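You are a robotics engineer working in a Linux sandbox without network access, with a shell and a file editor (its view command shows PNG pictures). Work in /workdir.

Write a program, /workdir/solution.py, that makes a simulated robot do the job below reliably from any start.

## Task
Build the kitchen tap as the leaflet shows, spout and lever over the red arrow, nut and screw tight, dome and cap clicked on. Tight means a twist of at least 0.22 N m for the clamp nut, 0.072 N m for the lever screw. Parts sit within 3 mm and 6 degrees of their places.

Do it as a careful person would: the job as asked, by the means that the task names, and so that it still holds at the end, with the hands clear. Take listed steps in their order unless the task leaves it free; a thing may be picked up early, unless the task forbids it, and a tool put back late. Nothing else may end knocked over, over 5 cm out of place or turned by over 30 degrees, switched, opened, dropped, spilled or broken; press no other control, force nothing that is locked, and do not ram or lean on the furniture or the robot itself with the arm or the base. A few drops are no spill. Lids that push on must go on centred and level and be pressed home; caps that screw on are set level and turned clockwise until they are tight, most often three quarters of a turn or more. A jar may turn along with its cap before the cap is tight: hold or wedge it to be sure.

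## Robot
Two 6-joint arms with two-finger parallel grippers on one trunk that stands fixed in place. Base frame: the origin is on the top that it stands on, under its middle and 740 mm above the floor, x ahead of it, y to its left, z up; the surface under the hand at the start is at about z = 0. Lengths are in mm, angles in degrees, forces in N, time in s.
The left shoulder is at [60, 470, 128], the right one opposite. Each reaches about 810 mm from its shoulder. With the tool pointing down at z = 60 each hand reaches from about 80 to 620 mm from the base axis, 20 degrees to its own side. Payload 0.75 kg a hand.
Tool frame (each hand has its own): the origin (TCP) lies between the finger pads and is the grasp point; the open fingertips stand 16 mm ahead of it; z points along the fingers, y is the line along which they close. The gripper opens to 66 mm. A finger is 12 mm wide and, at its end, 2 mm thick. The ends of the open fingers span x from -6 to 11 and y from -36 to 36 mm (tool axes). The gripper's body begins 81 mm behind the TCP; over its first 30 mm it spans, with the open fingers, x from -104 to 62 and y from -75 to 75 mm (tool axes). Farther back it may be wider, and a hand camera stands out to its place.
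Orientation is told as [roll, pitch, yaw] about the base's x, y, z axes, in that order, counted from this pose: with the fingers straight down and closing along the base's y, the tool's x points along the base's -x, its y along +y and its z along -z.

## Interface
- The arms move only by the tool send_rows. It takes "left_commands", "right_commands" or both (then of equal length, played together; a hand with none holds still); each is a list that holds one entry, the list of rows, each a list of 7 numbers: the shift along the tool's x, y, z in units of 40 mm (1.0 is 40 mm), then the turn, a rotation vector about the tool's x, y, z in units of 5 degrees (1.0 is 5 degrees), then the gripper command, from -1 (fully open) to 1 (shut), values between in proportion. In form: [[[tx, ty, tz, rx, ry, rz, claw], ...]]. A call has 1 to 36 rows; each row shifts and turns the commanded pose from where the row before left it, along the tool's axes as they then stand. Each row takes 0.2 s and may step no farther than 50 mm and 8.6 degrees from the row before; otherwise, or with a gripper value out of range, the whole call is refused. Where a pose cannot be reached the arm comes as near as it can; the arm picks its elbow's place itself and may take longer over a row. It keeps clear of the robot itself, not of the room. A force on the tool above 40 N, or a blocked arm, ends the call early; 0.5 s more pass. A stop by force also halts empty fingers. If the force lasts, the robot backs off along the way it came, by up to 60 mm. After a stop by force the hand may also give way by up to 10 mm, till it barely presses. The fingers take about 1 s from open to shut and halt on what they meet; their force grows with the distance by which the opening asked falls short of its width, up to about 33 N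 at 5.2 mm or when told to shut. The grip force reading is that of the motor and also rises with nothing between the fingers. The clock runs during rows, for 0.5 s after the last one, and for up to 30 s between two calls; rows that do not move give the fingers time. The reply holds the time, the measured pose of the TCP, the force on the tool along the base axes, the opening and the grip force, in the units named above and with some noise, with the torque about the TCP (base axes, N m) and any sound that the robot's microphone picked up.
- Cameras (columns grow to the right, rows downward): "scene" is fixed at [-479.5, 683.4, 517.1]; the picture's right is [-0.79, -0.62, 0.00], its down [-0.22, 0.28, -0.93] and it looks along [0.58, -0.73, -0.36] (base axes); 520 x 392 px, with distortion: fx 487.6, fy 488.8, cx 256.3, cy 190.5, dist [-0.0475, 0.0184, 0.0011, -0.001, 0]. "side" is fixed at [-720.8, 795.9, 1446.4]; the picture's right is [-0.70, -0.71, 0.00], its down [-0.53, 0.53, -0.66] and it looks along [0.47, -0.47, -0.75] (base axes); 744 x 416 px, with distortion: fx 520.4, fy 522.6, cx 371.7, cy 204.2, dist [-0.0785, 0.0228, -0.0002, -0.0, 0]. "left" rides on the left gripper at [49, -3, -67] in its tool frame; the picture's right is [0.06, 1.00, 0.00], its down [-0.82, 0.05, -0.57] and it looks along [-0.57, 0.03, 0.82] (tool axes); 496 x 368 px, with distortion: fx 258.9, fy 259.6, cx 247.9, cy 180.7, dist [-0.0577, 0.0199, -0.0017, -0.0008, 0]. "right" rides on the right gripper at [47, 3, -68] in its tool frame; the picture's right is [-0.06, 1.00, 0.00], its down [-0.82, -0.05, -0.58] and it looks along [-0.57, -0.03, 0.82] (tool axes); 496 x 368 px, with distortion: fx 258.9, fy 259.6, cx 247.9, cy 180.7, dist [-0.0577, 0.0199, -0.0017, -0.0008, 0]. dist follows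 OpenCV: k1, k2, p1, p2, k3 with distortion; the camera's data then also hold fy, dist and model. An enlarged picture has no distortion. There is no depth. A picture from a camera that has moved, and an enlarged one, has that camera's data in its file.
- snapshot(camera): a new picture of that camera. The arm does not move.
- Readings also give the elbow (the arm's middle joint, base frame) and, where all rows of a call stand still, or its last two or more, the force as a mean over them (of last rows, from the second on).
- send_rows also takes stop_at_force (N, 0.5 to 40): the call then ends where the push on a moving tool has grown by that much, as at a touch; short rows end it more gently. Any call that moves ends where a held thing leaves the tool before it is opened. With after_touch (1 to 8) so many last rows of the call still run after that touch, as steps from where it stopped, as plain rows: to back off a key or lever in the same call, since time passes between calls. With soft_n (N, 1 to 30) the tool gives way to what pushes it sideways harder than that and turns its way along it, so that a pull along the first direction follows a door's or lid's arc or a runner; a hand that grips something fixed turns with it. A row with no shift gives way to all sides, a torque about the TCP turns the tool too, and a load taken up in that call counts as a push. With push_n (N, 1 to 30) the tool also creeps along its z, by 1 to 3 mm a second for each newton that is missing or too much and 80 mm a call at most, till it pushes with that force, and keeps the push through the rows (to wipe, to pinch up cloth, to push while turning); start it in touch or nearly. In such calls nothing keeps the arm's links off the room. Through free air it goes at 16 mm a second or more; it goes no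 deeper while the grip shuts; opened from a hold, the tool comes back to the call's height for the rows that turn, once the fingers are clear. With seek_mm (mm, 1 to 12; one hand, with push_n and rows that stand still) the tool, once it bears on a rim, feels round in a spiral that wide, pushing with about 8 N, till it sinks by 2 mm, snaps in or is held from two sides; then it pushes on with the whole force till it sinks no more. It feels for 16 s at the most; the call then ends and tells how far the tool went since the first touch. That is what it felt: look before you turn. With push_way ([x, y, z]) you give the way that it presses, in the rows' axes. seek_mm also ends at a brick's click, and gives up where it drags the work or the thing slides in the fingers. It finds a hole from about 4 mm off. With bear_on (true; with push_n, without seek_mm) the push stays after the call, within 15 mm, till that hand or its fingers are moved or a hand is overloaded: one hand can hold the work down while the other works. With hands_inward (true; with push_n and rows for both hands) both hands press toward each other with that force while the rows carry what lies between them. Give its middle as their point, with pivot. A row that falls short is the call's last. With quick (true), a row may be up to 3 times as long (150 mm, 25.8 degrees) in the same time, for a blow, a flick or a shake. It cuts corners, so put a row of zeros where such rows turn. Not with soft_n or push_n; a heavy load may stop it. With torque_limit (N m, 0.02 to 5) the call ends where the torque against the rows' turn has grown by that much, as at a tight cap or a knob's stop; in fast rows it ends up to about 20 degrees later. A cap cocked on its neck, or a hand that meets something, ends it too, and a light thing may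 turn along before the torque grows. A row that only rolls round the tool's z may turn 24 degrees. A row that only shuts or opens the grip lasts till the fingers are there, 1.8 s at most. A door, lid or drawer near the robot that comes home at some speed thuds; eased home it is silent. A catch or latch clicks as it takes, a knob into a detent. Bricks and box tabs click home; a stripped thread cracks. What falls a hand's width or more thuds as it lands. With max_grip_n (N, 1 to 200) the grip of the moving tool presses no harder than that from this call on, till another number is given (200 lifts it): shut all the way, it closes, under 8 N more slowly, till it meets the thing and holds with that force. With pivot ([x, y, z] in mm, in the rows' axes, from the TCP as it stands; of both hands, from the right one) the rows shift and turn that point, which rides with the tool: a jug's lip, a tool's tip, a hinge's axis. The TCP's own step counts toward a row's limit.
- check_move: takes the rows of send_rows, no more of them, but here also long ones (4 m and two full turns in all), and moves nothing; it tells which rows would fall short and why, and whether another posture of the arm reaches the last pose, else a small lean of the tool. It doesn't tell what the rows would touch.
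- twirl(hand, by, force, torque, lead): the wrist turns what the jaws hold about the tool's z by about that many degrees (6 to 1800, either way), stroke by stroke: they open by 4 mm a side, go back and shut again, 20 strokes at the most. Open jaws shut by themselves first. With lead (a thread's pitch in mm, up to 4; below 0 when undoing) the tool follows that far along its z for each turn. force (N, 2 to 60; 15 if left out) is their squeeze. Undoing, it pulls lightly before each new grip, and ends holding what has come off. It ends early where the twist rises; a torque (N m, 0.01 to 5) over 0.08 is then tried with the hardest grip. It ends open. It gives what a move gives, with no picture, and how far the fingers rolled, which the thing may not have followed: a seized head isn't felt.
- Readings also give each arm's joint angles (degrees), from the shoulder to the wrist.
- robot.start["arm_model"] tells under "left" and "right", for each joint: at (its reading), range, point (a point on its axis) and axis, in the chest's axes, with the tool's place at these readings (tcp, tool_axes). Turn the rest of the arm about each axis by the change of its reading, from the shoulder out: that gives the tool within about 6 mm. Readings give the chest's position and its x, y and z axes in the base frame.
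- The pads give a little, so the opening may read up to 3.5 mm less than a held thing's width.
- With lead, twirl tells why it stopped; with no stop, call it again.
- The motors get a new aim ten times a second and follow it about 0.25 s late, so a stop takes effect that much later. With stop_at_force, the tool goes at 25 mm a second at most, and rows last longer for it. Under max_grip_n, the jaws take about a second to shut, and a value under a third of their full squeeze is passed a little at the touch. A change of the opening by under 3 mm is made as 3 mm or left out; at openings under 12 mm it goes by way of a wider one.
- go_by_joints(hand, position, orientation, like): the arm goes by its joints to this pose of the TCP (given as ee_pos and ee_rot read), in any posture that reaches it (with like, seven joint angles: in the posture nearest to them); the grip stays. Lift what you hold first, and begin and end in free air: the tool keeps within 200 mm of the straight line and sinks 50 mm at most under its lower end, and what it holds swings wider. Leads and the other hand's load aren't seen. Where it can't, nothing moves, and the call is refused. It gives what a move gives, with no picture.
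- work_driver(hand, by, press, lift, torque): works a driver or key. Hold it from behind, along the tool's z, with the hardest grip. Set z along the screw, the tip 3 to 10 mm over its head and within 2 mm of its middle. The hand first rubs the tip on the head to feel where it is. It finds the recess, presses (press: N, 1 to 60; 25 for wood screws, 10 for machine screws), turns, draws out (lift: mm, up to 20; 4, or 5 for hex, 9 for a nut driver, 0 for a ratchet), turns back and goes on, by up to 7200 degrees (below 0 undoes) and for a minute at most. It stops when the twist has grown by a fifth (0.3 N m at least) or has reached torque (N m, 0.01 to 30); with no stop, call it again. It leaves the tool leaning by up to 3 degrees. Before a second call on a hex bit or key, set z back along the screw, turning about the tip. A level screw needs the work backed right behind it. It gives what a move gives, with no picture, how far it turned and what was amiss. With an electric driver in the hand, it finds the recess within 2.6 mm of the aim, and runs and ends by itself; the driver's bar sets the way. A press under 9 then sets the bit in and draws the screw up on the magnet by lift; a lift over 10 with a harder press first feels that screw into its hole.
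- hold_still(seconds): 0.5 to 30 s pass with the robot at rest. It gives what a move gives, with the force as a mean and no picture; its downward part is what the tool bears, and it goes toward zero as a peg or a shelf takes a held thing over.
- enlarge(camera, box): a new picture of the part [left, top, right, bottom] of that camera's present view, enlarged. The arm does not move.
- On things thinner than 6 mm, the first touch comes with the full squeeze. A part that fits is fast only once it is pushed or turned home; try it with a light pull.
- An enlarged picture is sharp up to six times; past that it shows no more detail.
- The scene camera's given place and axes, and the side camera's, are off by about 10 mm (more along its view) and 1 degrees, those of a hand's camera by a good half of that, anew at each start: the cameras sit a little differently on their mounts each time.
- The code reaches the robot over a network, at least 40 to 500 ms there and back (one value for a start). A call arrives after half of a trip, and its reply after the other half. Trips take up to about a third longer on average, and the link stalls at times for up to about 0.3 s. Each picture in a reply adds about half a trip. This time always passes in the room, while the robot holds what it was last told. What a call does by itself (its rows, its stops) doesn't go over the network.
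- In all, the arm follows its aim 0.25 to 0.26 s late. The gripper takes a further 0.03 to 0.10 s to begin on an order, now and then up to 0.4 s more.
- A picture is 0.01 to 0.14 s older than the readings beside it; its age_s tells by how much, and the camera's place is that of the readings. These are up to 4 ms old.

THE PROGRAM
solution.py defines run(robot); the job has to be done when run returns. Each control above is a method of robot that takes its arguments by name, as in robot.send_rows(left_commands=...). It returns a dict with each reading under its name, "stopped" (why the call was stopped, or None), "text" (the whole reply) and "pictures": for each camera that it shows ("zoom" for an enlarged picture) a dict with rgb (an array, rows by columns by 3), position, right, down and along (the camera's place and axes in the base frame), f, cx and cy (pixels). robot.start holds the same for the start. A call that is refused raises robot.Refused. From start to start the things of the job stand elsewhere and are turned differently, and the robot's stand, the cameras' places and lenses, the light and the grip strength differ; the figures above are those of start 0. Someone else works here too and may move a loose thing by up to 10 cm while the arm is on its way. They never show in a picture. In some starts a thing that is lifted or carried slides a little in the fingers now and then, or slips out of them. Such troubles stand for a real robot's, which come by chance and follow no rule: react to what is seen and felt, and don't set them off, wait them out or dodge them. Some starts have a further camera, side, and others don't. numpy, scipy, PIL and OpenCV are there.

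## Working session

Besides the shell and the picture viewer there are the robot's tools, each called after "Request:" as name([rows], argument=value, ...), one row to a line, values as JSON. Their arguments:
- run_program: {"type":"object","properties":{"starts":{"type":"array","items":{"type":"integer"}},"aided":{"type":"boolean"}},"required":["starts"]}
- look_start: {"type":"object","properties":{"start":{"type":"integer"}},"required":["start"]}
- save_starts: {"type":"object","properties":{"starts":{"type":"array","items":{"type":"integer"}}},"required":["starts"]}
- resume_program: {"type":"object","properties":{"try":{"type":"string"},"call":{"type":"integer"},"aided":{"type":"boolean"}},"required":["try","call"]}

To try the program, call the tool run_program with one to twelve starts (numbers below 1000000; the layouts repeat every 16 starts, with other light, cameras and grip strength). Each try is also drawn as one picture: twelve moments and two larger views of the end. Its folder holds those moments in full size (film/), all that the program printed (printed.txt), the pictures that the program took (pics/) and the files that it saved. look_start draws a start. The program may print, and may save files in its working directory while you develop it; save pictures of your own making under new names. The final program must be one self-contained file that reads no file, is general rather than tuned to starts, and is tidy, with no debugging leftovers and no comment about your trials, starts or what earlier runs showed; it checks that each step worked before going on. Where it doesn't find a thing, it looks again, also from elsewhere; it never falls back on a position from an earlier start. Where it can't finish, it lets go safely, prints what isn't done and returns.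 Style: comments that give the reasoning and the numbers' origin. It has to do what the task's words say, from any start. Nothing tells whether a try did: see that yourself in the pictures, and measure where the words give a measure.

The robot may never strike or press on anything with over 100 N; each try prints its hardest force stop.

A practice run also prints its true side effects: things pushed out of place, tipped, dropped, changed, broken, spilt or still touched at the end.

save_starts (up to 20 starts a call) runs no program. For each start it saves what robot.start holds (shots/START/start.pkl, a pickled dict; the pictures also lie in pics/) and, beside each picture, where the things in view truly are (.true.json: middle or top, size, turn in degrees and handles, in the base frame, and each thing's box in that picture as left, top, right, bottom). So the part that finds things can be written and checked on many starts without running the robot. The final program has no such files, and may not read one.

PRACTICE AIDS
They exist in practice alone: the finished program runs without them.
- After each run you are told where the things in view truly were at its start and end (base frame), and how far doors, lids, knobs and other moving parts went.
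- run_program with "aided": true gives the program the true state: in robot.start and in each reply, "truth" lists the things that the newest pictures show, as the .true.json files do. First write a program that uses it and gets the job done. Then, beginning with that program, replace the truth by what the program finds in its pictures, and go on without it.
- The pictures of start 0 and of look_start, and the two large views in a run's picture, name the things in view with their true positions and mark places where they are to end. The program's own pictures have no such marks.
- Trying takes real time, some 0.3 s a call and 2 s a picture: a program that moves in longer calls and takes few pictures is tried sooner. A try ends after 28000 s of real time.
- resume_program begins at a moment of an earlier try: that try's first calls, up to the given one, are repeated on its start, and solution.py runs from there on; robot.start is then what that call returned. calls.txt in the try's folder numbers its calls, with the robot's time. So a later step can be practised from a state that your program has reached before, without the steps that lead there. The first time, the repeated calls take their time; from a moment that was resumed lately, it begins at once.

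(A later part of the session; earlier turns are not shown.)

```bash
cd /workdir && cat src/90_job.py
```

```text
# ---------------------------------------------------------------- building the tap

# Tightening: the torque that the task asks, the grip for running the thread down, which slips before
# it can strip it, the thread's pitch, and the fingertips' height over the part's origin.
Thread = collections.namedtuple("Thread", "torque squeeze pitch tips")
THREADS = {NUT: Thread(0.22, 12, 1.5, 5), SCREW: Thread(0.072, 25, 0.8, 0.8)}
WRIST_FRICTION = 0.025  # what the wrist reads while it turns freely
PUSH_HOME = 31  # push fits take up to 25 N, and friction adds to the reading
# Where the fingertips press a part down: how far apart they are, and the height of its top face there.
SHOULDERS = {BASE_RING: (48, 10), SPOUT: (46, 48), SLIP_RING: (46, 5), CARTRIDGE: (17, 48), DOME: (36, 24),
             LEVER: (16, 18), CAP: (0, 10.5)}
# Where the fingertips go to swing a part: just under the middle of the spout's tube, and of the lever's bar.
HANDLES = {SPOUT: (120, 0, 52), LEVER: (62, 0, 7)}


class Job(Handling):
    """Puts the parts on in order, and checks each before the next."""

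    def __init__(self, robot):
        super().__init__(robot)
        self.done, self.twists, self.faults, self.setbacks = [], {}, [], []
        self.corrections = collections.Counter()
        self.trouble = None  # the failure that has yet to be recovered from

    def need(self, part):
        if not self.locate(part):
            raise Trouble(f"the {part.name} is nowhere to be seen")

    def clear_away(self, part):
        self.need(part)
        self.bring(part)

    def in_the_way(self, part):
        """Whether the tap, once built as far as this part, would keep both hands from it."""
        later = self.room(part, before(part))
        return part in self.places and not any(self.grips(arm, part, self.places[part], later, False) for arm in self.arms)

    def fetch(self, part):
        if self.failures in (4, 7):  # after so many, the place where it lies may be to blame
            self.clear_away(part)
        for _ in range(5):
            self.need(part)
            grip = self.fitting_grip(part, self.places[part], self.room(part))
            if grip is not None:
                return self.take(self.fitter, part, grip)
            self.bring(part)
        raise Trouble(f"the {part.name} cannot be taken in the way that it has to go on")

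    def put_on(self, part):
        arm, top, foot = self.fitter, level_with_top(part), Z * part.corners[:, 2].min()

        def lower(height, step, force):
            arm.sink(at(height), apply(arm.held, foot), step, force)
            return (arm.tool @ arm.held)[2, 3] - height

        def at(height):
            return shift(aside + Z * (height - part.seat)) @ goals[0] @ inv(arm.held)

        # Stopped on a rim, a part is 5 mm short, less what the pads give. The screw would keel over if let go there.
        pace, short = (0.9, 1.9) if part is SCREW else (1.5, 3)
        for miss in (0, 0, 0.8, -0.8, 0, 1.5, -1.5):  # a single camera is least sure of distance
            aside, goals = np.zeros(3), self.ways_home(part, arm.held)
            if not goals:
                raise Trouble(f"the {part.name} cannot go on as it is held")
            self.hover(arm, at(top - 10), 24)
            sure = self.check_hold(arm)
            arm.settle(at(top + 9), apply(arm.held, foot), across=1.0, tries=5)
            if not (self.check_hold(arm) or sure):
                raise Trouble(f"the {part.name} sits askew in the fingers")
            sight = unit(apply(arm.tool @ arm.held, foot) - (arm.tool @ arm.mount)[:3, 3])
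            aside = miss * unit(sight * [1, 1, 0]) + self.hole_offset(part)
            arm.heard = ""
            if top > part.entry + 10:
                lower(part.entry + 7, 4, TOUCH)
            if lower(part.entry - 5, pace, TOUCH) < short or part is CAP:
                break
            height = (arm.tool @ arm.held)[2, 3]
            if part is SCREW and height > part.entry + 1:
                # Its tip is on the lever now, which tells where on the line of sight it is.
                farther = np.clip((top - 0.8 - height) / min(sight[2], -0.3), -2, 2)
                arm.held = inv(arm.tool) @ shift(sight * farther) @ arm.tool @ arm.held
            arm.relax()
            arm.lift(top + 10 - height)
        else:
            raise Trouble(f"the {part.name} does not find its way on")
        force = PUSH_HOME if part is CARTRIDGE else TOUCH + 2
        lower(part.seat + 5, 2 if part is SCREW else 5, force)
        lower(part.seat - 2, 2, force)
        if part in (DOME, CAP):
            arm.press(apply(arm.held, foot), PUSH_HOME)
        self.let_go(arm, 20 if part in THREADS else 45)

    def hole_offset(self, part):
        """Where the stem's hole is, by the lever, in one picture with the screw.

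        The loose lever droops, so the stem is under the middle of its socket, 1 mm behind its hole.
        """
        if part is not SCREW:
            return np.zeros(3)
        view = self.fitter.look(self.home(SCREW)[:3, 3], 22)
        fit = fit_part(view, LEVER, [self.places[LEVER]], 3, [2, 2, 1, 1.5, 1.5, 1])
        offset = (apply(fit.pose, Z * 6) - self.stand[:3, 3]) * [1, 1, 0]
        return offset.clip(-2, 2) * (fit.share > 0.6)

    def straddle(self, part, T):
        """Bring the open fingers down round a part on the tap, unless they are there already.

        They must stay off the part's seat: drawn down on it by the thread, they rub and feign a twist.
        """
        arm, middle = self.fitter, TIP * Z

        def near(across, upright):
            move, twist = arm.miss(T, middle)
            return math.hypot(*move[:2]) < across and abs(move[2]) < upright and np.linalg.norm(twist) < 3

        arm.opening = self.opening_for(part)
        for attempt in range(4):
            if attempt or not near(4, 8):
                if apply(arm.tool, middle)[2] < T[2, 3]:
                    arm.lift(12)
                self.hover(arm, T, max(16, LEVER.entry + 24 - T[2, 3]))
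                arm.settle(shift(Z * 16) @ T, middle, across=1.0, tries=6)
                arm.sink(shift(Z * 6) @ T, middle, 3, TOUCH)
            arm.poise(T, middle)
            if near(1.8, 2.5):
                return
        raise Trouble(f"the fingers do not get round the {part.name}")

    def tighten(self, part):
        """Turn the nut or the screw in strokes of the wrist. Returns the twist that it bore in the end."""
        arm, thread = self.fitter, THREADS[part]
        flats, proud = heading(self.places[part]), self.places[part][2, 3] - part.seat
        starts = [shift(apply(self.home(part), Z * thread.tips)) @ attitude(flats + yaw) @ shift((-OFF_AXIS, 0, -TIP[2]))
                  for yaw in range(0, 360, part.period or 5)]
        start = max((T for T in starts if arm.solve(T, 6) is not None), key=lambda T: arm.solve(T)[5], default=None)
        if start is None:
            raise Trouble(f"the {part.name} is out of reach")
        stiff, pulls, missed = False, [], 0
        for _ in range(40):  # the screw needs eight strokes of 300 degrees, and then a few pulls
            self.straddle(part, shift(Z * (max(0, proud - 1.5) - 0.7 * stiff)) @ start)  # a full stroke sinks 0.7 mm
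            wound = arm.aim[5]
            arm.grip(0, max_grip_n=200 if stiff else thread.squeeze)
            too_high = apply(arm.tool, TIP * Z)[2] > part.seat + max(0, proud) + thread.tips + 1.5
            missed = missed + 1 if too_high or abs(arm.width - part.span) > 3.5 else 0
            if missed > 4:
                raise Trouble(f"the {part.name} is not between the fingers")
            if stiff and not missed:
                twist = self.pull_tight(thread.torque)
                stiff = twist > 0.75 * thread.torque
                pulls += [twist] * bool(stiff)
            elif not missed:
                stopped = arm.roll(wound + 140, 15, torque_limit=0.8 * thread.torque)
                proud -= thread.pitch * (wound - arm.q[5]) / 360
                stiff = bool(stopped) or arm.twist > thread.torque or proud < -1.5
                pulls = pulls if wound - arm.q[5] < 120 else []  # if it ran on that far, it had only seemed tight
            lost = arm.width < part.span - 3.5
            arm.grip(self.opening_for(part), max_grip_n=200)
            if lost:  # fingers that snap off the head can turn it back a little
                self.setbacks.append(f"the fingers slid off the {part.name}")
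                pulls = pulls[:2]
                arm.lift(15)
            # The less the twist is over what is asked, the more pulls it takes to be sure of it.
            elif len(pulls) > 1 and max(pulls[1:]) > (1.65 - 0.1 * len(pulls)) * thread.torque:
                arm.lift(45)
                return max(pulls[1:])
            arm.roll(arm.aim[5] - wound)
        raise Trouble(f"the {part.name} turns but does not get tight")

    def pull_tight(self, torque):
        """Turn on in small steps. Returns the twist reached, or 0 if the thread still runs freely.

        On the screw the fingers slip, and bite best as the head's corners pass, so this goes on for 60 degrees.
        """
        arm, felt, best = self.fitter, [], 0
        began = arm.tool[:3, 3]
        while len(felt) < 40 and best <= 1.45 * torque and np.linalg.norm(arm.tool[:3, 3] - began) < 3:
            arm.roll(1.5)
            felt.append(arm.twist - WRIST_FRICTION)
            best = max(best, np.mean(felt[-5:]) - 0.04 / math.sqrt(len(felt[-5:])))  # less twice the noise
            if len(felt) > 15 and best < 0.4 * torque:
                return 0
        return best

    def feel_screw(self):
        """The screw's pose on the tap, by a touch on its head; in pictures its mirror image misleads."""
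        arm, head = self.fitter, SCREW.corners[:, 2].max()
        grip = shift(Z * head) @ DOWN @ shift(-TIP)
        arm.opening = 0
        for goal in self.ways_home(SCREW, inv(grip))[:1]:
            self.hover(arm, goal @ grip, 24)
            arm.settle(shift(Z * 12) @ goal @ grip, across=1.0, tries=6)
            proud = arm.sink(shift(-4 * Z) @ goal @ grip, TIP, 1.0, TOUCH + 1) - 3.2  # the pads give 0.8 mm
            arm.relax()
            arm.lift(30)
            if proud > -2:
                self.places[SCREW] = shift(Z * proud) @ self.home(SCREW)
                return shift(Z * proud)
        self.lose(SCREW, "is not in the lever")

    def tamp(self, part):
        """Press a part home with the fingertips on its top."""
        arm, (arm.opening, height) = self.fitter, SHOULDERS[part]
        for yaw in part.yaws:
            grip = shift(Z * height) @ attitude(yaw) @ shift(-TIP)
            for goal in self.ways_home(part, inv(grip))[:1]:
                above = max(level_with_top(part) - height, self.places[part][2, 3]) - part.seat
                above += 28 if part is CARTRIDGE else 10  # clear of its stem
                self.hover(arm, goal @ grip, above + 10)
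                arm.settle(shift(Z * above) @ goal @ grip, across=0.8, tries=6)
                arm.sink(shift(-2 * Z) @ goal @ grip, TIP, 2.5, 2 * TOUCH)
                arm.press(TIP, PUSH_HOME + 3)
                arm.relax()
                return arm.lift(above + 30)
        raise Trouble(f"the {part.name} is out of reach")

    def align(self, part, angle):
        """Turn a part on the tap clockwise by a few degrees."""
        arm, T = self.fitter, self.places[part]
        grips = self.grips(arm, part, T, self.room(part, at_tap=True), True)
        if not grips:
            raise Trouble(f"the {part.name} is out of reach")
        arm.opening = self.opening_for(part)
        self.hover(arm, T @ grips[0], HOVER)
        self.close_on(arm, part, grips[0])
        goal = arm.q[5] - angle
        for _ in range(4):
            arm.roll(np.clip(arm.q[5] - goal, -4, 4))
            if abs(arm.q[5] - goal) < 0.4 or abs(arm.twist) > 0.3:
                break
        self.let_go(arm)

    def measure(self, part):
        """Look at the tap from the side, where heights show, for the part's pose on it."""
        if part is SCREW:
            return self.feel_screw()
        arm, home = self.fitter, self.home(part)
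        arm.opening = FULL_OPENING
        for q in itertools.islice(self.clear_viewpoints(arm, home[:3, 3], (200,), (-25,)), 0, 9, 4):
            self.travel(arm, q)
            fit = fit_on_tap(arm.look(apply(home, part.corners), 12), part, home)
            if fit.share > 0.4 and fit.pose[2, 3] > part.seat - 3:  # any lower, it is the part beneath
                self.places[part] = same_way(part, fit.pose, home)
                return inv(home) @ self.places[part]
        self.lose(part, "is not on the tap")

    def bearing(self, part):
        """How far the spout or the lever points off the arrow. From the side, a finger would hide the spout."""
        if part is LEVER:
            return heading(self.measure(LEVER))
        home = self.home(SPOUT)
        for slant in (0, -12, 12):
            if arm := self.face(apply(home, HANDLES[SPOUT]), (240, 290), [PLUMB + slant]):
                off = swivel(arm.look(apply(home, HANDLES[SPOUT]), 95), home)
                if off is not None:
                    self.places[SPOUT] = home @ turn(Z * off)
                    return off
        raise Trouble("the spout does not show over the arrow")

    def point(self, part):
        """Swing the spout or the lever over the arrow, by shutting the fingers gently round it there."""
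        arm = self.fitter
        straight = 1.4 if part is SPOUT else 3  # that keeps its middle within 2 mm; the task allows 3 mm and 6 degrees
        for attempt in range(8):
            off = self.bearing(part)
            if abs(off) < min(straight + attempt / 2, 5):
                return
            T = self.home(part) @ turn(Z * (off - np.clip(off, -8, 8)))  # the open fingers span 10 each way
            room, grip = self.room(part), shift(HANDLES[part]) @ DOWN @ shift(-TIP)
            ways = [(room.gap(arm, q, FULL_OPENING), yaw) for yaw in (0, 180)
                    if (q := arm.solve(T @ grip @ turn(Z * yaw), 6)) is not None]
            if not ways or max(ways)[0] < 2:
                break
            arm.opening, T = FULL_OPENING, T @ grip @ turn(Z * max(ways)[1])
            self.hover(arm, T, HOVER)
            arm.settle(shift(Z * 26) @ T, across=1.0, tries=6)
            if arm.sink(T, TIP, 4, TOUCH) < 3:
                arm.grip(0, rest=10, max_grip_n=10)
                drawn = arm.miss(T)[0] @ T[:3, 1]  # a stiff part draws the soft arm aside instead
                arm.poise(arm.tool @ shift(Y * drawn), TIP)
            arm.relax()
            arm.grip(FULL_OPENING, max_grip_n=200)
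            arm.lift(HOVER)
        raise Trouble(f"the {part.name} does not stay over the arrow")

    def install(self, part):
        """Put a part on, unless it is there, and work on it till it is seen to be home."""
        arm = self.fitter
        if not self.on_tap(part):
            self.fetch(part)
            self.put_on(part)
        elif part in THREADS:
            self.measure(part)
        if part in THREADS:
            self.twists[part] = self.tighten(part)
        for attempt in range(5):
            off = self.measure(part)
            if off[2, 3] < 1.5 and (arm.clicked or part not in (DOME, CAP) or attempt > 1):  # the task allows 3 mm
                return
            self.corrections[part] += 1
            if part in THREADS or self.corrections[part] > 8:  # what still does not go is not forced
                break
            if part in (CARTRIDGE, LEVER) and abs(heading(off)) > 3 and attempt % 2 == 0:  # its key or square binds
                self.align(part, heading(off))
            else:
                self.tamp(part)
        raise Trouble(f"the {part.name} does not go home")

    def recover(self):
        """After trouble: empty hands go up and open; what is still held goes back on the bench."""
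        for arm in self.arms:
            if arm.part and not arm.holding:
                part, arm.part = arm.part, None
                self.last_seen[part] = (arm.tool @ arm.held)[:3, 3]
                if math.dist(self.last_seen[part][:2], self.stand[:2, 3]) < 15:  # it may have fallen into place
                    self.places[part] = self.home(part)
            if arm is self.busy and arm.tool[2, 3] < 220:
                arm.relax()
                if not arm.part:
                    arm.grip(arm.width + 10, max_grip_n=200)
                arm.lift(50)
            if arm.part:
                self.put_aside(arm)

    def persist(self, step, *arguments, tries=10):
        """Take a step till it works out, setting the hands right after each failure."""
        for self.failures in range(tries):
            try:
                if self.trouble:
                    self.recover()
                    self.trouble = None
                return step(*arguments)
            except Trouble as trouble:
                self.trouble = trouble
                self.setbacks.append(str(trouble))
        raise self.trouble

    def try_to(self, step, *arguments, tries):
        """Like persist, but a failure is only noted for the report."""
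        try:
            self.persist(step, *arguments, tries=tries)
        except (Trouble, self.robot.Refused) as trouble:
            self.faults.append(str(trouble))

    def build(self):
        self.persist(self.get_bearings, tries=2)
        self.persist(self.survey, tries=3)
        self.persist(self.calibrate, self.other(self.fitter), (190, 230), (0, 15, 30), 3)
        self.persist(self.calibrate, self.fitter, (170, 200), (-30, -12, 6, 24), 6)
        for part in filter(self.in_the_way, PARTS):
            with contextlib.suppress(Trouble):  # it gets another chance when its turn comes
                self.persist(self.clear_away, part, tries=6)
        for part in PARTS:
            self.persist(self.install, part)
            self.done.append(part)
            if part is SPOUT:
                with contextlib.suppress(Trouble):  # it swivels, and is checked again at the end
                    self.persist(self.point, SPOUT, tries=2)
        for part in HANDLES:  # tightening may have dragged them round
            self.try_to(self.point, part, tries=2)

    def stand_back(self):
        for arm in self.arms:
            self.park(arm)


def run(robot):
    job = Job(robot)
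    job.try_to(job.build, tries=1)
    job.try_to(job.stand_back, tries=4)
    faults = job.faults + [f"the {part.name} is not fitted" for part in PARTS if part not in job.done]
    faults += [f"the {part.name} bore only {twist:.3f} N m before the fingers slipped"
               for part, twist in job.twists.items() if twist < THREADS[part].torque]
    borne = " and ".join(f"the {part.name} bore {twist:.3f} N m" for part, twist in job.twists.items())
    if setbacks := collections.Counter(job.setbacks + [knock for arm in job.arms for knock in arm.knocks]):
        print("On the way: " + "; ".join(f"{setback} ({count}x)" for setback, count in setbacks.items()))
    print("Not done: " + "; ".join(faults) if faults else f"The tap is built; {borne}.")
```

```bash
cd /workdir && cat src/80_handling.py src/70_cell.py
```

```text
# ---------------------------------------------------------------- taking parts and putting them down

HOVER = 45  # from this far above its grip, the hand's camera sees a part whole, above the fingers
SLIDES = (40, 70, 100)  # lengths that free a part from the slab: a ring straight out, a small part past its end
OFF_AXIS = 1.0  # what gets turned is held this near the wrist's axis, just inside the fingertips' edge
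HELD = np.array([4, 4, 4, 2, 2, 2])  # how far a part may settle in the fingers: degrees, then mm


def grip_on(part, yaw, pitch):
    """The tool's pose in the part's frame."""
    aside, waist = OFF_AXIS if part in (NUT, SCREW) else TIP[0], part.waist
    if abs(pitch) > 30 and part is not SCREW:  # the corner of a slanted fingertip reaches farther
        waist += 3 if abs(pitch) < 120 else -3
    return shift(Z * waist) @ attitude(yaw, pitch) @ shift((-aside, 0, part.bite - TIP[2]))


def turns_for(part, T, to_fit):
    """How the fingers may be turned about the axis of a part that lies at T, and slant against it.

    To stand a part up, the hand leans one way as it takes it, and the other way as it puts it down.
    """
    if part is SCREW:
        pitches = (-42, -47) if to_fit else np.array([0, 12, -12, 24, -24, 36, -36]) - lean(T)
        turns = list(itertools.product(part.yaws, pitches))
        return turns + [(yaw + 180, -pitch) for yaw, pitch in turns if not to_fit]
    if part.toppled(T):
        turns = [(yaw, side * (lean(T) - slant)) for yaw in part.yaws for side in (1, -1) for slant in range(-10, 60, 5)]
        return [(yaw, pitch) for yaw, pitch in turns if not to_fit and abs((T @ attitude(yaw))[2, 1]) < 0.2
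                and (part is not LEVER or attitude(yaw, pitch)[0, 2] > 0)]  # it is tipped over the end of its bar
    pitches = (0, 12, -12, 24, -24) if not to_fit else (0, 10, -10) if part is SPOUT else (0,)
    return list(itertools.product(part.yaws, pitches))


def grips_for(part, T, to_fit):
    if part is LEVER and 45 < lean(T) < 135 and not to_fit:  # on its side, only the hub's two faces are free
        over_hub = shift(apply(T, Z * 9) + Z * 8)
        return [inv(T) @ over_hub @ attitude(heading(T) + yaw) @ shift(-TIP) for yaw in (0, 180)]
    return [grip_on(part, yaw, pitch) for yaw, pitch in turns_for(part, T, to_fit)]


def rakes_for(part, T, way, hooked):
    """Poses from which the shut fingers slide a part at T that way: with their tips in its bore, or behind it."""
    skin, bore = apply(T, part.skin), part.pieces[-1]
    middle, radius = skin.mean(0) * [1, 1, 0], np.linalg.norm(bore.corners[0])
    if hooked and not (bore.hole and radius > 10 and lean(T) < 20):
        return
    behind = middle + way * (((skin - middle) @ way).min() - 7)
    tips = apply(T, Z * (bore.high - 5)) + way * (radius - 6) if hooked else behind
    for slant, pitch, yaw in itertools.product((0, 15, 30) if hooked else (0, -15), (0, 24, -24, 36, -36), (90, -90)):
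        corner = Z * 5 * math.sin(math.radians(abs(pitch)))  # the tips are 10 mm wide
        yield shift(tips + corner) @ turn(cross(Z, way) * slant) @ attitude(swing(Z, X, way) + yaw, pitch) @ shift(-TIP)


def slant_of(held):
    return lean(DOWN @ held)


def held_sideways(part, held):
    return slant_of(held) > 33 and part is not SCREW


class Handling(Survey):
    """Chooses grips, and takes parts and puts them down."""

    def __init__(self, robot):
        super().__init__(robot)
        self.failures, self.dice = 0, np.random.default_rng(0)

    def ranked(self, options):
        """Options by their cost, which counts for less after each failure, so that others get their turn."""
        costs = [cost + self.dice.uniform(0, 4 * max(0, self.failures - 1)) for cost, _ in options]
        return [options[k][1] for k in np.argsort(costs, kind="stable")]

    def opening_for(self, part):
        return min(FULL_OPENING, part.span + 16)

    def grips(self, arm, part, T, room, to_fit):
        """The ways in which an arm can take a part lying at T, the roomiest first."""
        options = []
        for grip in grips_for(part, T, to_fit):
            path = [arm.solve(shift(Z * rise) @ T @ grip, spare=5) for rise in (0, 20, HOVER)]
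            if all(q is not None and abs(q[3]) < 80 for q in path):
                gap = min(room.gap(arm, q, self.opening_for(part), bench=False) for q in path)
                if gap > 1:
                    slant = 4 * slant_of(grip) if to_fit or part.toppled(T) else lean(T @ grip @ DOWN)
                    awkward = slant / 4 + 30 * abs((T @ grip)[2, 1]) + max(0, 40 - path[-1][2]) / 4
                    gap = min(gap, 14, arm.chain.off_foot(path[0]))
                    options.append((awkward + effort(arm.q, path[-1]) / 2 - gap, grip))
        return self.ranked(options)

    def ways_to(self, arm, part, held, T, rise, period, room):
        """Poses like T, but for turns that don't matter, to which the arm can lower a part that it holds so."""
        options = []
        for yaw in range(0, 360, period or 15):
            goal = shift(T[:3, 3]) @ turn(Z * yaw) @ pose(T[:3, :3])
            path = [arm.solve(shift(Z * height) @ goal @ inv(held), spare=6) for height in (0, rise)]
            if all(q is not None and abs(q[3]) < 80 for q in path):
                load = load_of(part, held) if T[2, 3] < SLAB_TOP else None
                gap = min(room.gap(arm, q, self.opening_for(part), load, bench=False) for q in path)
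                if gap > 6:
                    awkward = abs(path[0][5]) / 30 + abs(path[0][3]) / 15 + max(0, 45 - path[-1][2]) / 4
                    options.append((awkward - min(gap, 20), goal))
        return self.ranked(options)

    def ways_home(self, part, held):
        rise = level_with_top(part) + 10 - part.seat
        return self.ways_to(self.fitter, part, held, self.home(part), rise, part.period, self.room(part, at_tap=True))

    def fitting_grip(self, part, T, room):
        """A grip by which the part can go straight from T onto the tap, or None."""
        grips = self.grips(self.fitter, part, T, room, True)[:8]
        return next((grip for grip in grips if self.ways_home(part, inv(grip))), None)

    def free_spots(self, arm, room, later):
        """Bare places on the bench that this arm shares with the fitting one, the roomiest first."""
        spots = grid(np.arange(90, 560, 10), np.arange(-400, 400, 10), 0)
        far = np.max([np.linalg.norm((spots - a.chain.shoulder)[:, :2], axis=1) for a in (arm, self.fitter)], 0)
        spots, far = spots[(far > 200) & (far < 570)], far[(far > 200) & (far < 570)]
        worth = sum(r.distance(spots + Z * 10, 60) + r.distance(spots + Z * 130, 110) / 2 for r in (room, later))
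        worth -= far.clip(480) / 3 + np.linalg.norm(spots - self.stand[:3, 3], axis=1) / 20
        while len(spots):
            best = spots[worth.argmax()]
            yield best
            apart = np.linalg.norm(spots - best, axis=1) > 35
            spots, worth = spots[apart], worth[apart]

    def staging_place(self, arm, part, held):
        """Where an arm that holds the part so can leave it for the fitting arm, or None."""
        room, later = self.room(part), self.room(part, before(part))
        for spot in itertools.islice(self.free_spots(arm, room, later), 12):
            goals = self.ways_to(arm, part, held, shift(spot) @ part.rests[0], HOVER, 0, room)
            for goal in goals[:1 if len(part.yaws) > 6 else None]:
                if self.fitting_grip(part, goal, later) is not None:
                    return goal
        return None

    def any_place(self, arm, part):
        """Where a part can be put down at all: as it should lie, or as near to that as the hand can lean."""
        room, rest, axis = self.room(), part.rests[0], X if arm.by_faces else Y
        hangings = sorted((pose((DOWN @ turn(axis * angle) @ arm.held)[:3, :3]) for angle in range(-68, 69, 4)),
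                          key=lambda T: abs(lean(T) - lean(rest)))
        for T in [rest] + [shift(-Z * apply(T, part.corners)[:, 2].min()) @ T for T in hangings]:
            for spot in itertools.islice(self.free_spots(arm, room, room), 25):
                for goal in self.ways_to(arm, part, arm.held, shift(spot) @ T, HOVER, 0, room):
                    return goal
        raise Trouble(f"there is no place to put the {part.name} down")

    def put_aside(self, arm):
        goal = self.staging_place(arm, arm.part, arm.held)
        self.set_down(arm, self.any_place(arm, arm.part) if goal is None else goal)

    def bring(self, part):
        """Move a part to where the fitting arm can take it in the way that it has to go on."""
        T, room = self.places[part], self.room(part)
        ways = [(arm, grip) for arm in self.nearest(T[:3, 3]) for grip in self.grips(arm, part, T, room, False)[:8]]
        if not ways:
            return self.rake_out(part)
        staged = (way for way in ways if self.staging_place(way[0], part, inv(way[1])) is not None)
        arm, grip = next(staged, min(ways, key=lambda way: slant_of(way[1])))
        self.take(arm, part, grip)
        self.put_aside(arm)

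    def under_slab(self, points):
        return GAP.holds(apply(inv(self.stand), points)).any()

    def ways_out(self, part, room):
        """Level moves that slide a part into the open without its meeting anything, the best first."""
        body, options = load_of(part, self.places[part]), []
        for move in np.vstack([far * compass(np.arange(0, 360, 15)) for far in SLIDES]):
            gaps = np.array([room.distance(body + move * share, 30).min() for share in np.linspace(0, 1, 15)])
            if gaps.min() > min(gaps[0] - 1.5, 4) and not self.under_slab(body + move):
                reach = min(math.dist(body.mean(0) + move, arm.chain.shoulder) for arm in self.arms)
                options.append((max(0, reach - 520) / 4 + np.linalg.norm(move) / 20 - gaps[7:].mean(), move))
        return self.ranked(options)

    def can_slide(self, arm, T, move, opening, room):
        """Whether the hand has room to come down to T, slide along and rise again."""
        path = (arm.solve(shift(step) @ T, 5) for step in (Z, Z * 20, Z * HOVER, move / 2, move, move + Z * HOVER))
        return all(q is not None and abs(q[3]) < 80 and room.gap(arm, q, opening, bench=False) > 1 for q in path)

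    def rake_out(self, part):
        """Where the fingers cannot get round a part, slide it out with their shut tips."""
        room = self.room(part)
        for hooked, move in itertools.product((True, False), self.ways_out(part, room)):
            for T in rakes_for(part, self.places[part], unit(move), hooked):
                for arm in (arm for arm in self.nearest(T[:3, 3]) if self.can_slide(arm, T, move, 0, room)):
                    self.forget(part)  # it has to be seen afresh, however far it comes along
                    arm.opening = 0
                    self.hover(arm, T, HOVER)
                    arm.settle(shift(Z * 14) @ T, across=0.8)
                    arm.sink(T, TIP, 2, TOUCH)
                    arm.slide(move)
                    return arm.lift(HOVER)
        self.lose(part, "lies where neither hand can take it")

    def close_on(self, arm, part, grip):
        """Come down round a part from above it and shut the fingers."""
        T = self.places[part]
        over_waist = part.span / 2 if lean(T) > 45 else min(part.corners[:, 2].max(), 48) - part.waist
        arm.settle(shift(Z * (over_waist + 8)) @ T @ grip, across=1.0)
        left = arm.sink(shift(Z * 0.5) @ T @ grip, TIP, 5, TOUCH)
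        if left > part.bite:
            raise Trouble(f"the fingers do not get down round the {part.name}")
        arm.grip(0, max_grip_n=200)
        held = inv(arm.tool) @ self.places.pop(part)
        arm.part, arm.held, arm.slipped = part, shift(-Y * apply(held, Z * part.waist)[1]) @ held, False
        if not arm.holding:
            raise Trouble(f"the {part.name} is not between the fingers")

    def take(self, arm, part, grip):
        arm.opening = self.opening_for(part)
        self.travel(arm, arm.solve(shift(Z * HOVER) @ self.places[part] @ grip))
        self.relook(arm, part)
        T, way_out = self.places[part], None
        if self.under_slab(apply(T, part.skin)):  # lifted from there, it would be stripped from the fingers
            room = self.room(part)
            moves = (move for move in self.ways_out(part, room) if self.can_slide(arm, T @ grip, move, part.span, room))
            way_out = next(moves, None)
        self.close_on(arm, part, grip)
        if way_out is not None:
            arm.slide(way_out)
        arm.lift(35)
        self.check_hold(arm)

    def check_hold(self, arm):
        """Measure how the part sits in the fingers; it may have slid or swung. Tells whether that showed."""
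        part, T = arm.part, arm.tool @ arm.held
        if not arm.holding:
            raise Trouble(f"the {part.name} is not in the fingers")
        if held_sideways(part, arm.held):  # chrome shows few edges from the side
            return False
        view = arm.look(apply(T, part.corners), 8)
        fit = fit_part(view, part, [T], 6, HELD / (2.5 if part is SCREW else 1))
        if fit.share < 0.7 and part is not SCREW:  # a screw looks the same when it swings towards the camera
            pivot = arm.tool @ shift(apply(arm.held, Z * part.waist))
            guesses = [pivot @ turn(Y * angle) @ inv(pivot) @ T for angle in range(-40, 41, 8)]
            moved = fit_part(view, part, guesses, 12, HELD)
            fit = moved if moved.share > 0.6 and worth(moved) > 1.4 * worth(fit) else fit
        sure = fit.share > 0.5 and fit.count > 25
        if sure:
            was, now = (apply(P, Z * part.waist) - view.camera[:3, 3] for P in (T, fit.pose))
            back = (unit(now) * np.linalg.norm(was) - now) * (part is SCREW)  # too small to show its distance
            arm.held = inv(arm.tool) @ shift(back) @ same_way(part, fit.pose, T)
        return sure

    def let_go(self, arm, rise=45):
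        part = arm.part
        self.places[part], arm.part = arm.tool @ arm.held, None
        arm.relax()
        arm.grip(self.opening_for(part), max_grip_n=200)
        arm.lift(rise)

    def roll_over(self, arm):
        """Tip a part that stands on its rim over onto its foot, letting it pivot between the fingertips."""
        part, T = arm.part, arm.tool @ arm.held
        axis, pads = unit(cross(T[:3, 2], Z)), TIP - Z * part.bite / 2
        rim = T[:3, 3] + cross(T[:3, 2], axis) * part.span / 2
        start = apply(arm.tool, pads)
        arm.grip(0, max_grip_n=4)
        for angle in np.arange(0, lean(T) - 20, 5):
            goal = rim + rot(axis * angle) @ (start - rim) - Z * 3
            arm.nudge((goal - apply(arm.tool, pads)).clip(-4, 4), point=pads)

    def set_down(self, arm, goal):
        part = arm.part
        self.hover(arm, goal @ inv(arm.held), 35)
        doubt = 5 if self.check_hold(arm) else 20
        arm.settle(shift(Z * doubt) @ goal @ inv(arm.held), arm.held[:3, 3], across=3)
        if arm.sink(shift(-Z) @ goal @ inv(arm.held), arm.held[:3, 3], 2, TOUCH - 1) > doubt + 3:
            self.clutter = np.vstack([self.clutter, goal[:3, 3]])  # something has been put there
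            raise Trouble(f"the {part.name} does not get down to the bench")
        if part is DOME and lean(goal) > 45:  # top-heavy, it would fall back
            self.roll_over(arm)
        self.let_go(arm)
        self.places[part] = shift((self.places[part] - goal)[:3, 3] * [1, 1, 0]) @ goal
        if held_sideways(part, arm.held) or abs(lean(goal) - lean(part.rests[0])) > 10:
            self.forget(part)  # it has yet to be seen how it settled

    def hover(self, arm, T, rise):
        """Go to above a pose, with the shoulder so far back that it need only come forward from there."""
        high, low = arm.solve(shift(Z * rise) @ T, 0), arm.solve(T, 0)
        if high is None or low is None:
            raise Trouble(f"the {arm.side} arm cannot get there")
        high[1] = min(high[1], low[1])
        self.travel(arm, high)


# ---------------------------------------------------------------- the two arms on their bench

# Spots from above which the hand cameras, between them, see all of the bench that is in reach.
LOOKOUTS = np.array([(x, side * y) for side in (1, -1)
                     for x, y in ((400, 110), (190, 90), (130, 260), (390, 320), (540, 230))])


def grid(xs, ys, zs):
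    return np.stack(np.meshgrid(xs, ys, zs, indexing="ij"), -1).reshape(-1, 3).astype(float)


def robot_cloud(arms):
    """The post in the middle, which leans backwards, and the arms' feet."""
    pieces = [Prism(52, 0, 50, ""), Prism(40, 50, 120, ""), Prism(22, 0, 500, "", frame=shift(Z * 100) @ turn(Y * -15))]
    for arm in arms:
        foot = shift(arm.chain.shoulder * [1, 1, 0])
        pieces += [Prism(radius, 0, height, "", frame=foot) for radius, height in ((108, 8), (68, 85), (55, 170))]
    return np.vstack([piece.skin()[::2] for piece in pieces])


class Cell:
    """What is known of the bench, and how the arms get about on it."""

    def __init__(self, robot):
        self.robot = robot
        self.arms = [Arm(robot, "left"), Arm(robot, "right")]
        self.body = robot_cloud(self.arms)
        # Until the bench has been seen, the hands stay as high as they start, and higher over its far end.
        ys = np.arange(-600, 600, 20)
        self.clutter = np.vstack([grid(np.arange(0, 520, 20), ys, 215), grid(np.arange(520, 800, 20), ys, 270)])
        self.calibration = self.busy = None
        self.places, self.last_seen = {}, {}  # the pose of each part found; where a missing one was
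        self.overviews, self.details = [], []

    @property
    def stand(self):
        return self.calibration.stand

    def nearest(self, place):
        return sorted(self.arms, key=lambda arm: np.linalg.norm(arm.chain.shoulder - place))

    def other(self, arm):
        return self.arms[arm is self.arms[0]]

    def home(self, part):
        return self.stand @ shift(Z * part.seat)

    def room(self, but=None, built=(), at_tap=False, clutter=True):
        """What is in the way, but for one part; with some parts as if built on, or without the tap's column."""
        places = self.places | {part: self.home(part) for part in built}
        skins = [apply(T @ turn(Z * yaw), part.skin) for part, T in places.items() if part is not but
                 for yaw in ((0, -3, 3) if part is SPOUT else (0,))]  # the spout swivels as the work goes on
        cloud = np.vstack([self.body] + [self.clutter] * clutter + skins)
        if self.calibration:  # the slab is sunk a little, so that fingertips can come down on it
            slab = SLAB.skin()[~GAP.holds(SLAB.skin())]
            cloud = np.vstack([cloud, apply(self.stand, np.vstack([slab - 3 * Z, BODY.skin()]))])
        if at_tap:
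            cloud = cloud[np.linalg.norm(cloud[:, :2] - self.stand[:2, 3], axis=1) > np.where(cloud[:, 2] > 52, 31, 60)]
        return Room(cloud)

    def drive(self, arm, q):
        if arm is not self.busy:  # a stop of one arm also resets the other one's command
            self.busy = arm
            arm.resync()
        opening, widens = arm.opening, arm.opening > arm.width + 3
        if widens:  # opened on the way, the fingers could sweep into something
            arm.opening = arm.width
        arm.follow(self.room().route(arm, q))
        if widens:
            arm.grip(opening, rest=5)

    def park(self, arm):
        """Fold an arm up in front of its own shoulder, out of the other one's way."""
        parked = np.array([8.0, -22, 0, 0, 0, 0]) + [0, 0, 95, 0, 100, 0]
        if np.abs(arm.q - parked)[:3].max() > 8:
            self.drive(arm, parked)

    def travel(self, arm, q):
        if arm.tool_at(q)[1, 3] * np.sign(arm.chain.shoulder[1]) < 380:
            self.park(self.other(arm))
        self.drive(arm, q)

    def clear_viewpoints(self, arm, target, distances, pitches):
        """Viewpoints with room for the arm, in the order of these pitches and distances, then by nearness."""
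        room, load = self.room(), load_of(arm.part, arm.held)
        for pitch, distance in itertools.product(pitches, distances):
            for q in sorted(viewpoints(arm, target, distance, pitch), key=lambda q: effort(q, arm.q)):
                if room.gap(arm, q, FULL_OPENING, load) > 25:
                    yield q

    def face(self, target, distances, pitches, side=None):
        """Take an arm to where it sees the target, from any side or about this one. Returns that arm, or None."""
        for arm in self.nearest(target):
            for q in self.clear_viewpoints(arm, target, distances, pitches):
                if side is None or unit(((arm.tool_at(q) @ arm.mount)[:3, 3] - target) * [1, 1, 0]) @ side > 0.85:
                    arm.opening = FULL_OPENING
                    self.travel(arm, q)
                    return arm
        return None

    def tour(self, arm, target, distances, pitches, count):
        """Whole pictures of a target, from postures as unlike each other as can be."""
        options = np.array(list(self.clear_viewpoints(arm, target, distances, pitches)))
        chosen = [arm.q]
        for _ in range(min(count, len(options))):
            apart = np.linalg.norm((options[:, None] - chosen) * [3, 2, 1.5, 1, 1.5, 0.6], axis=2).min(1)
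            chosen.append(options[apart.argmax()])
        for q in sorted(chosen[1:], key=lambda q: q[5] * -np.sign(arm.q[5])):
            self.travel(arm, q)
            yield arm.picture((0, 0), (1, 1))

    def scan(self, spots):
        """From high over each spot, keep one whole picture, and return four enlarged enough to show a screw."""
        details = []
        for spot in spots:
            if arm := self.face(np.r_[spot, 0], (365, 400), PLUMB + np.array([0, -8, 8, -18, 18])):
                self.overviews.append(arm.picture((0, 0), (1, 1)))
                corners = itertools.product((0.07, 0.47), (0, 0.4))
                details += [arm.picture(corner, np.add(corner, 0.46)) for corner in corners]
        return details

    def views_of_red(self):
        """Further pictures of each red patch so far, from several sides."""
        for middle in [middle for view in self.overviews for middle in red_patches(view)]:
            yield from self.tour(self.nearest(middle)[0], middle, (330,), (PLUMB, 8), 3)

    def find_stand(self):
        for view in itertools.chain(self.overviews, self.views_of_red()):
            found = spot_stand(view)
            if found is not None:
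                self.calibration = Calibration(self.arms, pose(rot(Z * heading(found)), found[:3, 3] * [1, 1, 0]))
                self.calibration.add_stand(view, 30)
                return
        raise Trouble("the stand with the tap body is nowhere in sight")

    def calibrate(self, arm, distances, pitches, count):
        good = 0
        for overview in self.tour(arm, apply(self.stand, Z * 80), distances, pitches, count):
            self.overviews.append(overview)
            view = arm.look(apply(self.stand, np.vstack([SLAB.hull[4:], BODY.hull])), 25 if good < 2 else 8)
            good += self.calibration.add_stand(view, 70 if good < 3 else 20)

    def get_bearings(self):
        self.details = self.scan(LOOKOUTS)
        self.find_stand()
        for arm in self.arms[::-1]:
            any(self.calibration.add_fingers(view, 36) for view in self.overviews if view.arm is arm)
            for _ in range(4):
                if self.calibration.add_fingers(arm.look(apply(arm.tool, finger_outline(arm.width).points), 4), 8):
                    break
                self.calibrate(arm, (300, 360), (-10, 10, 30), 1)
            self.calibrate(arm, (280, 340, 400), (-15, 0, 15, 30), 6)
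```

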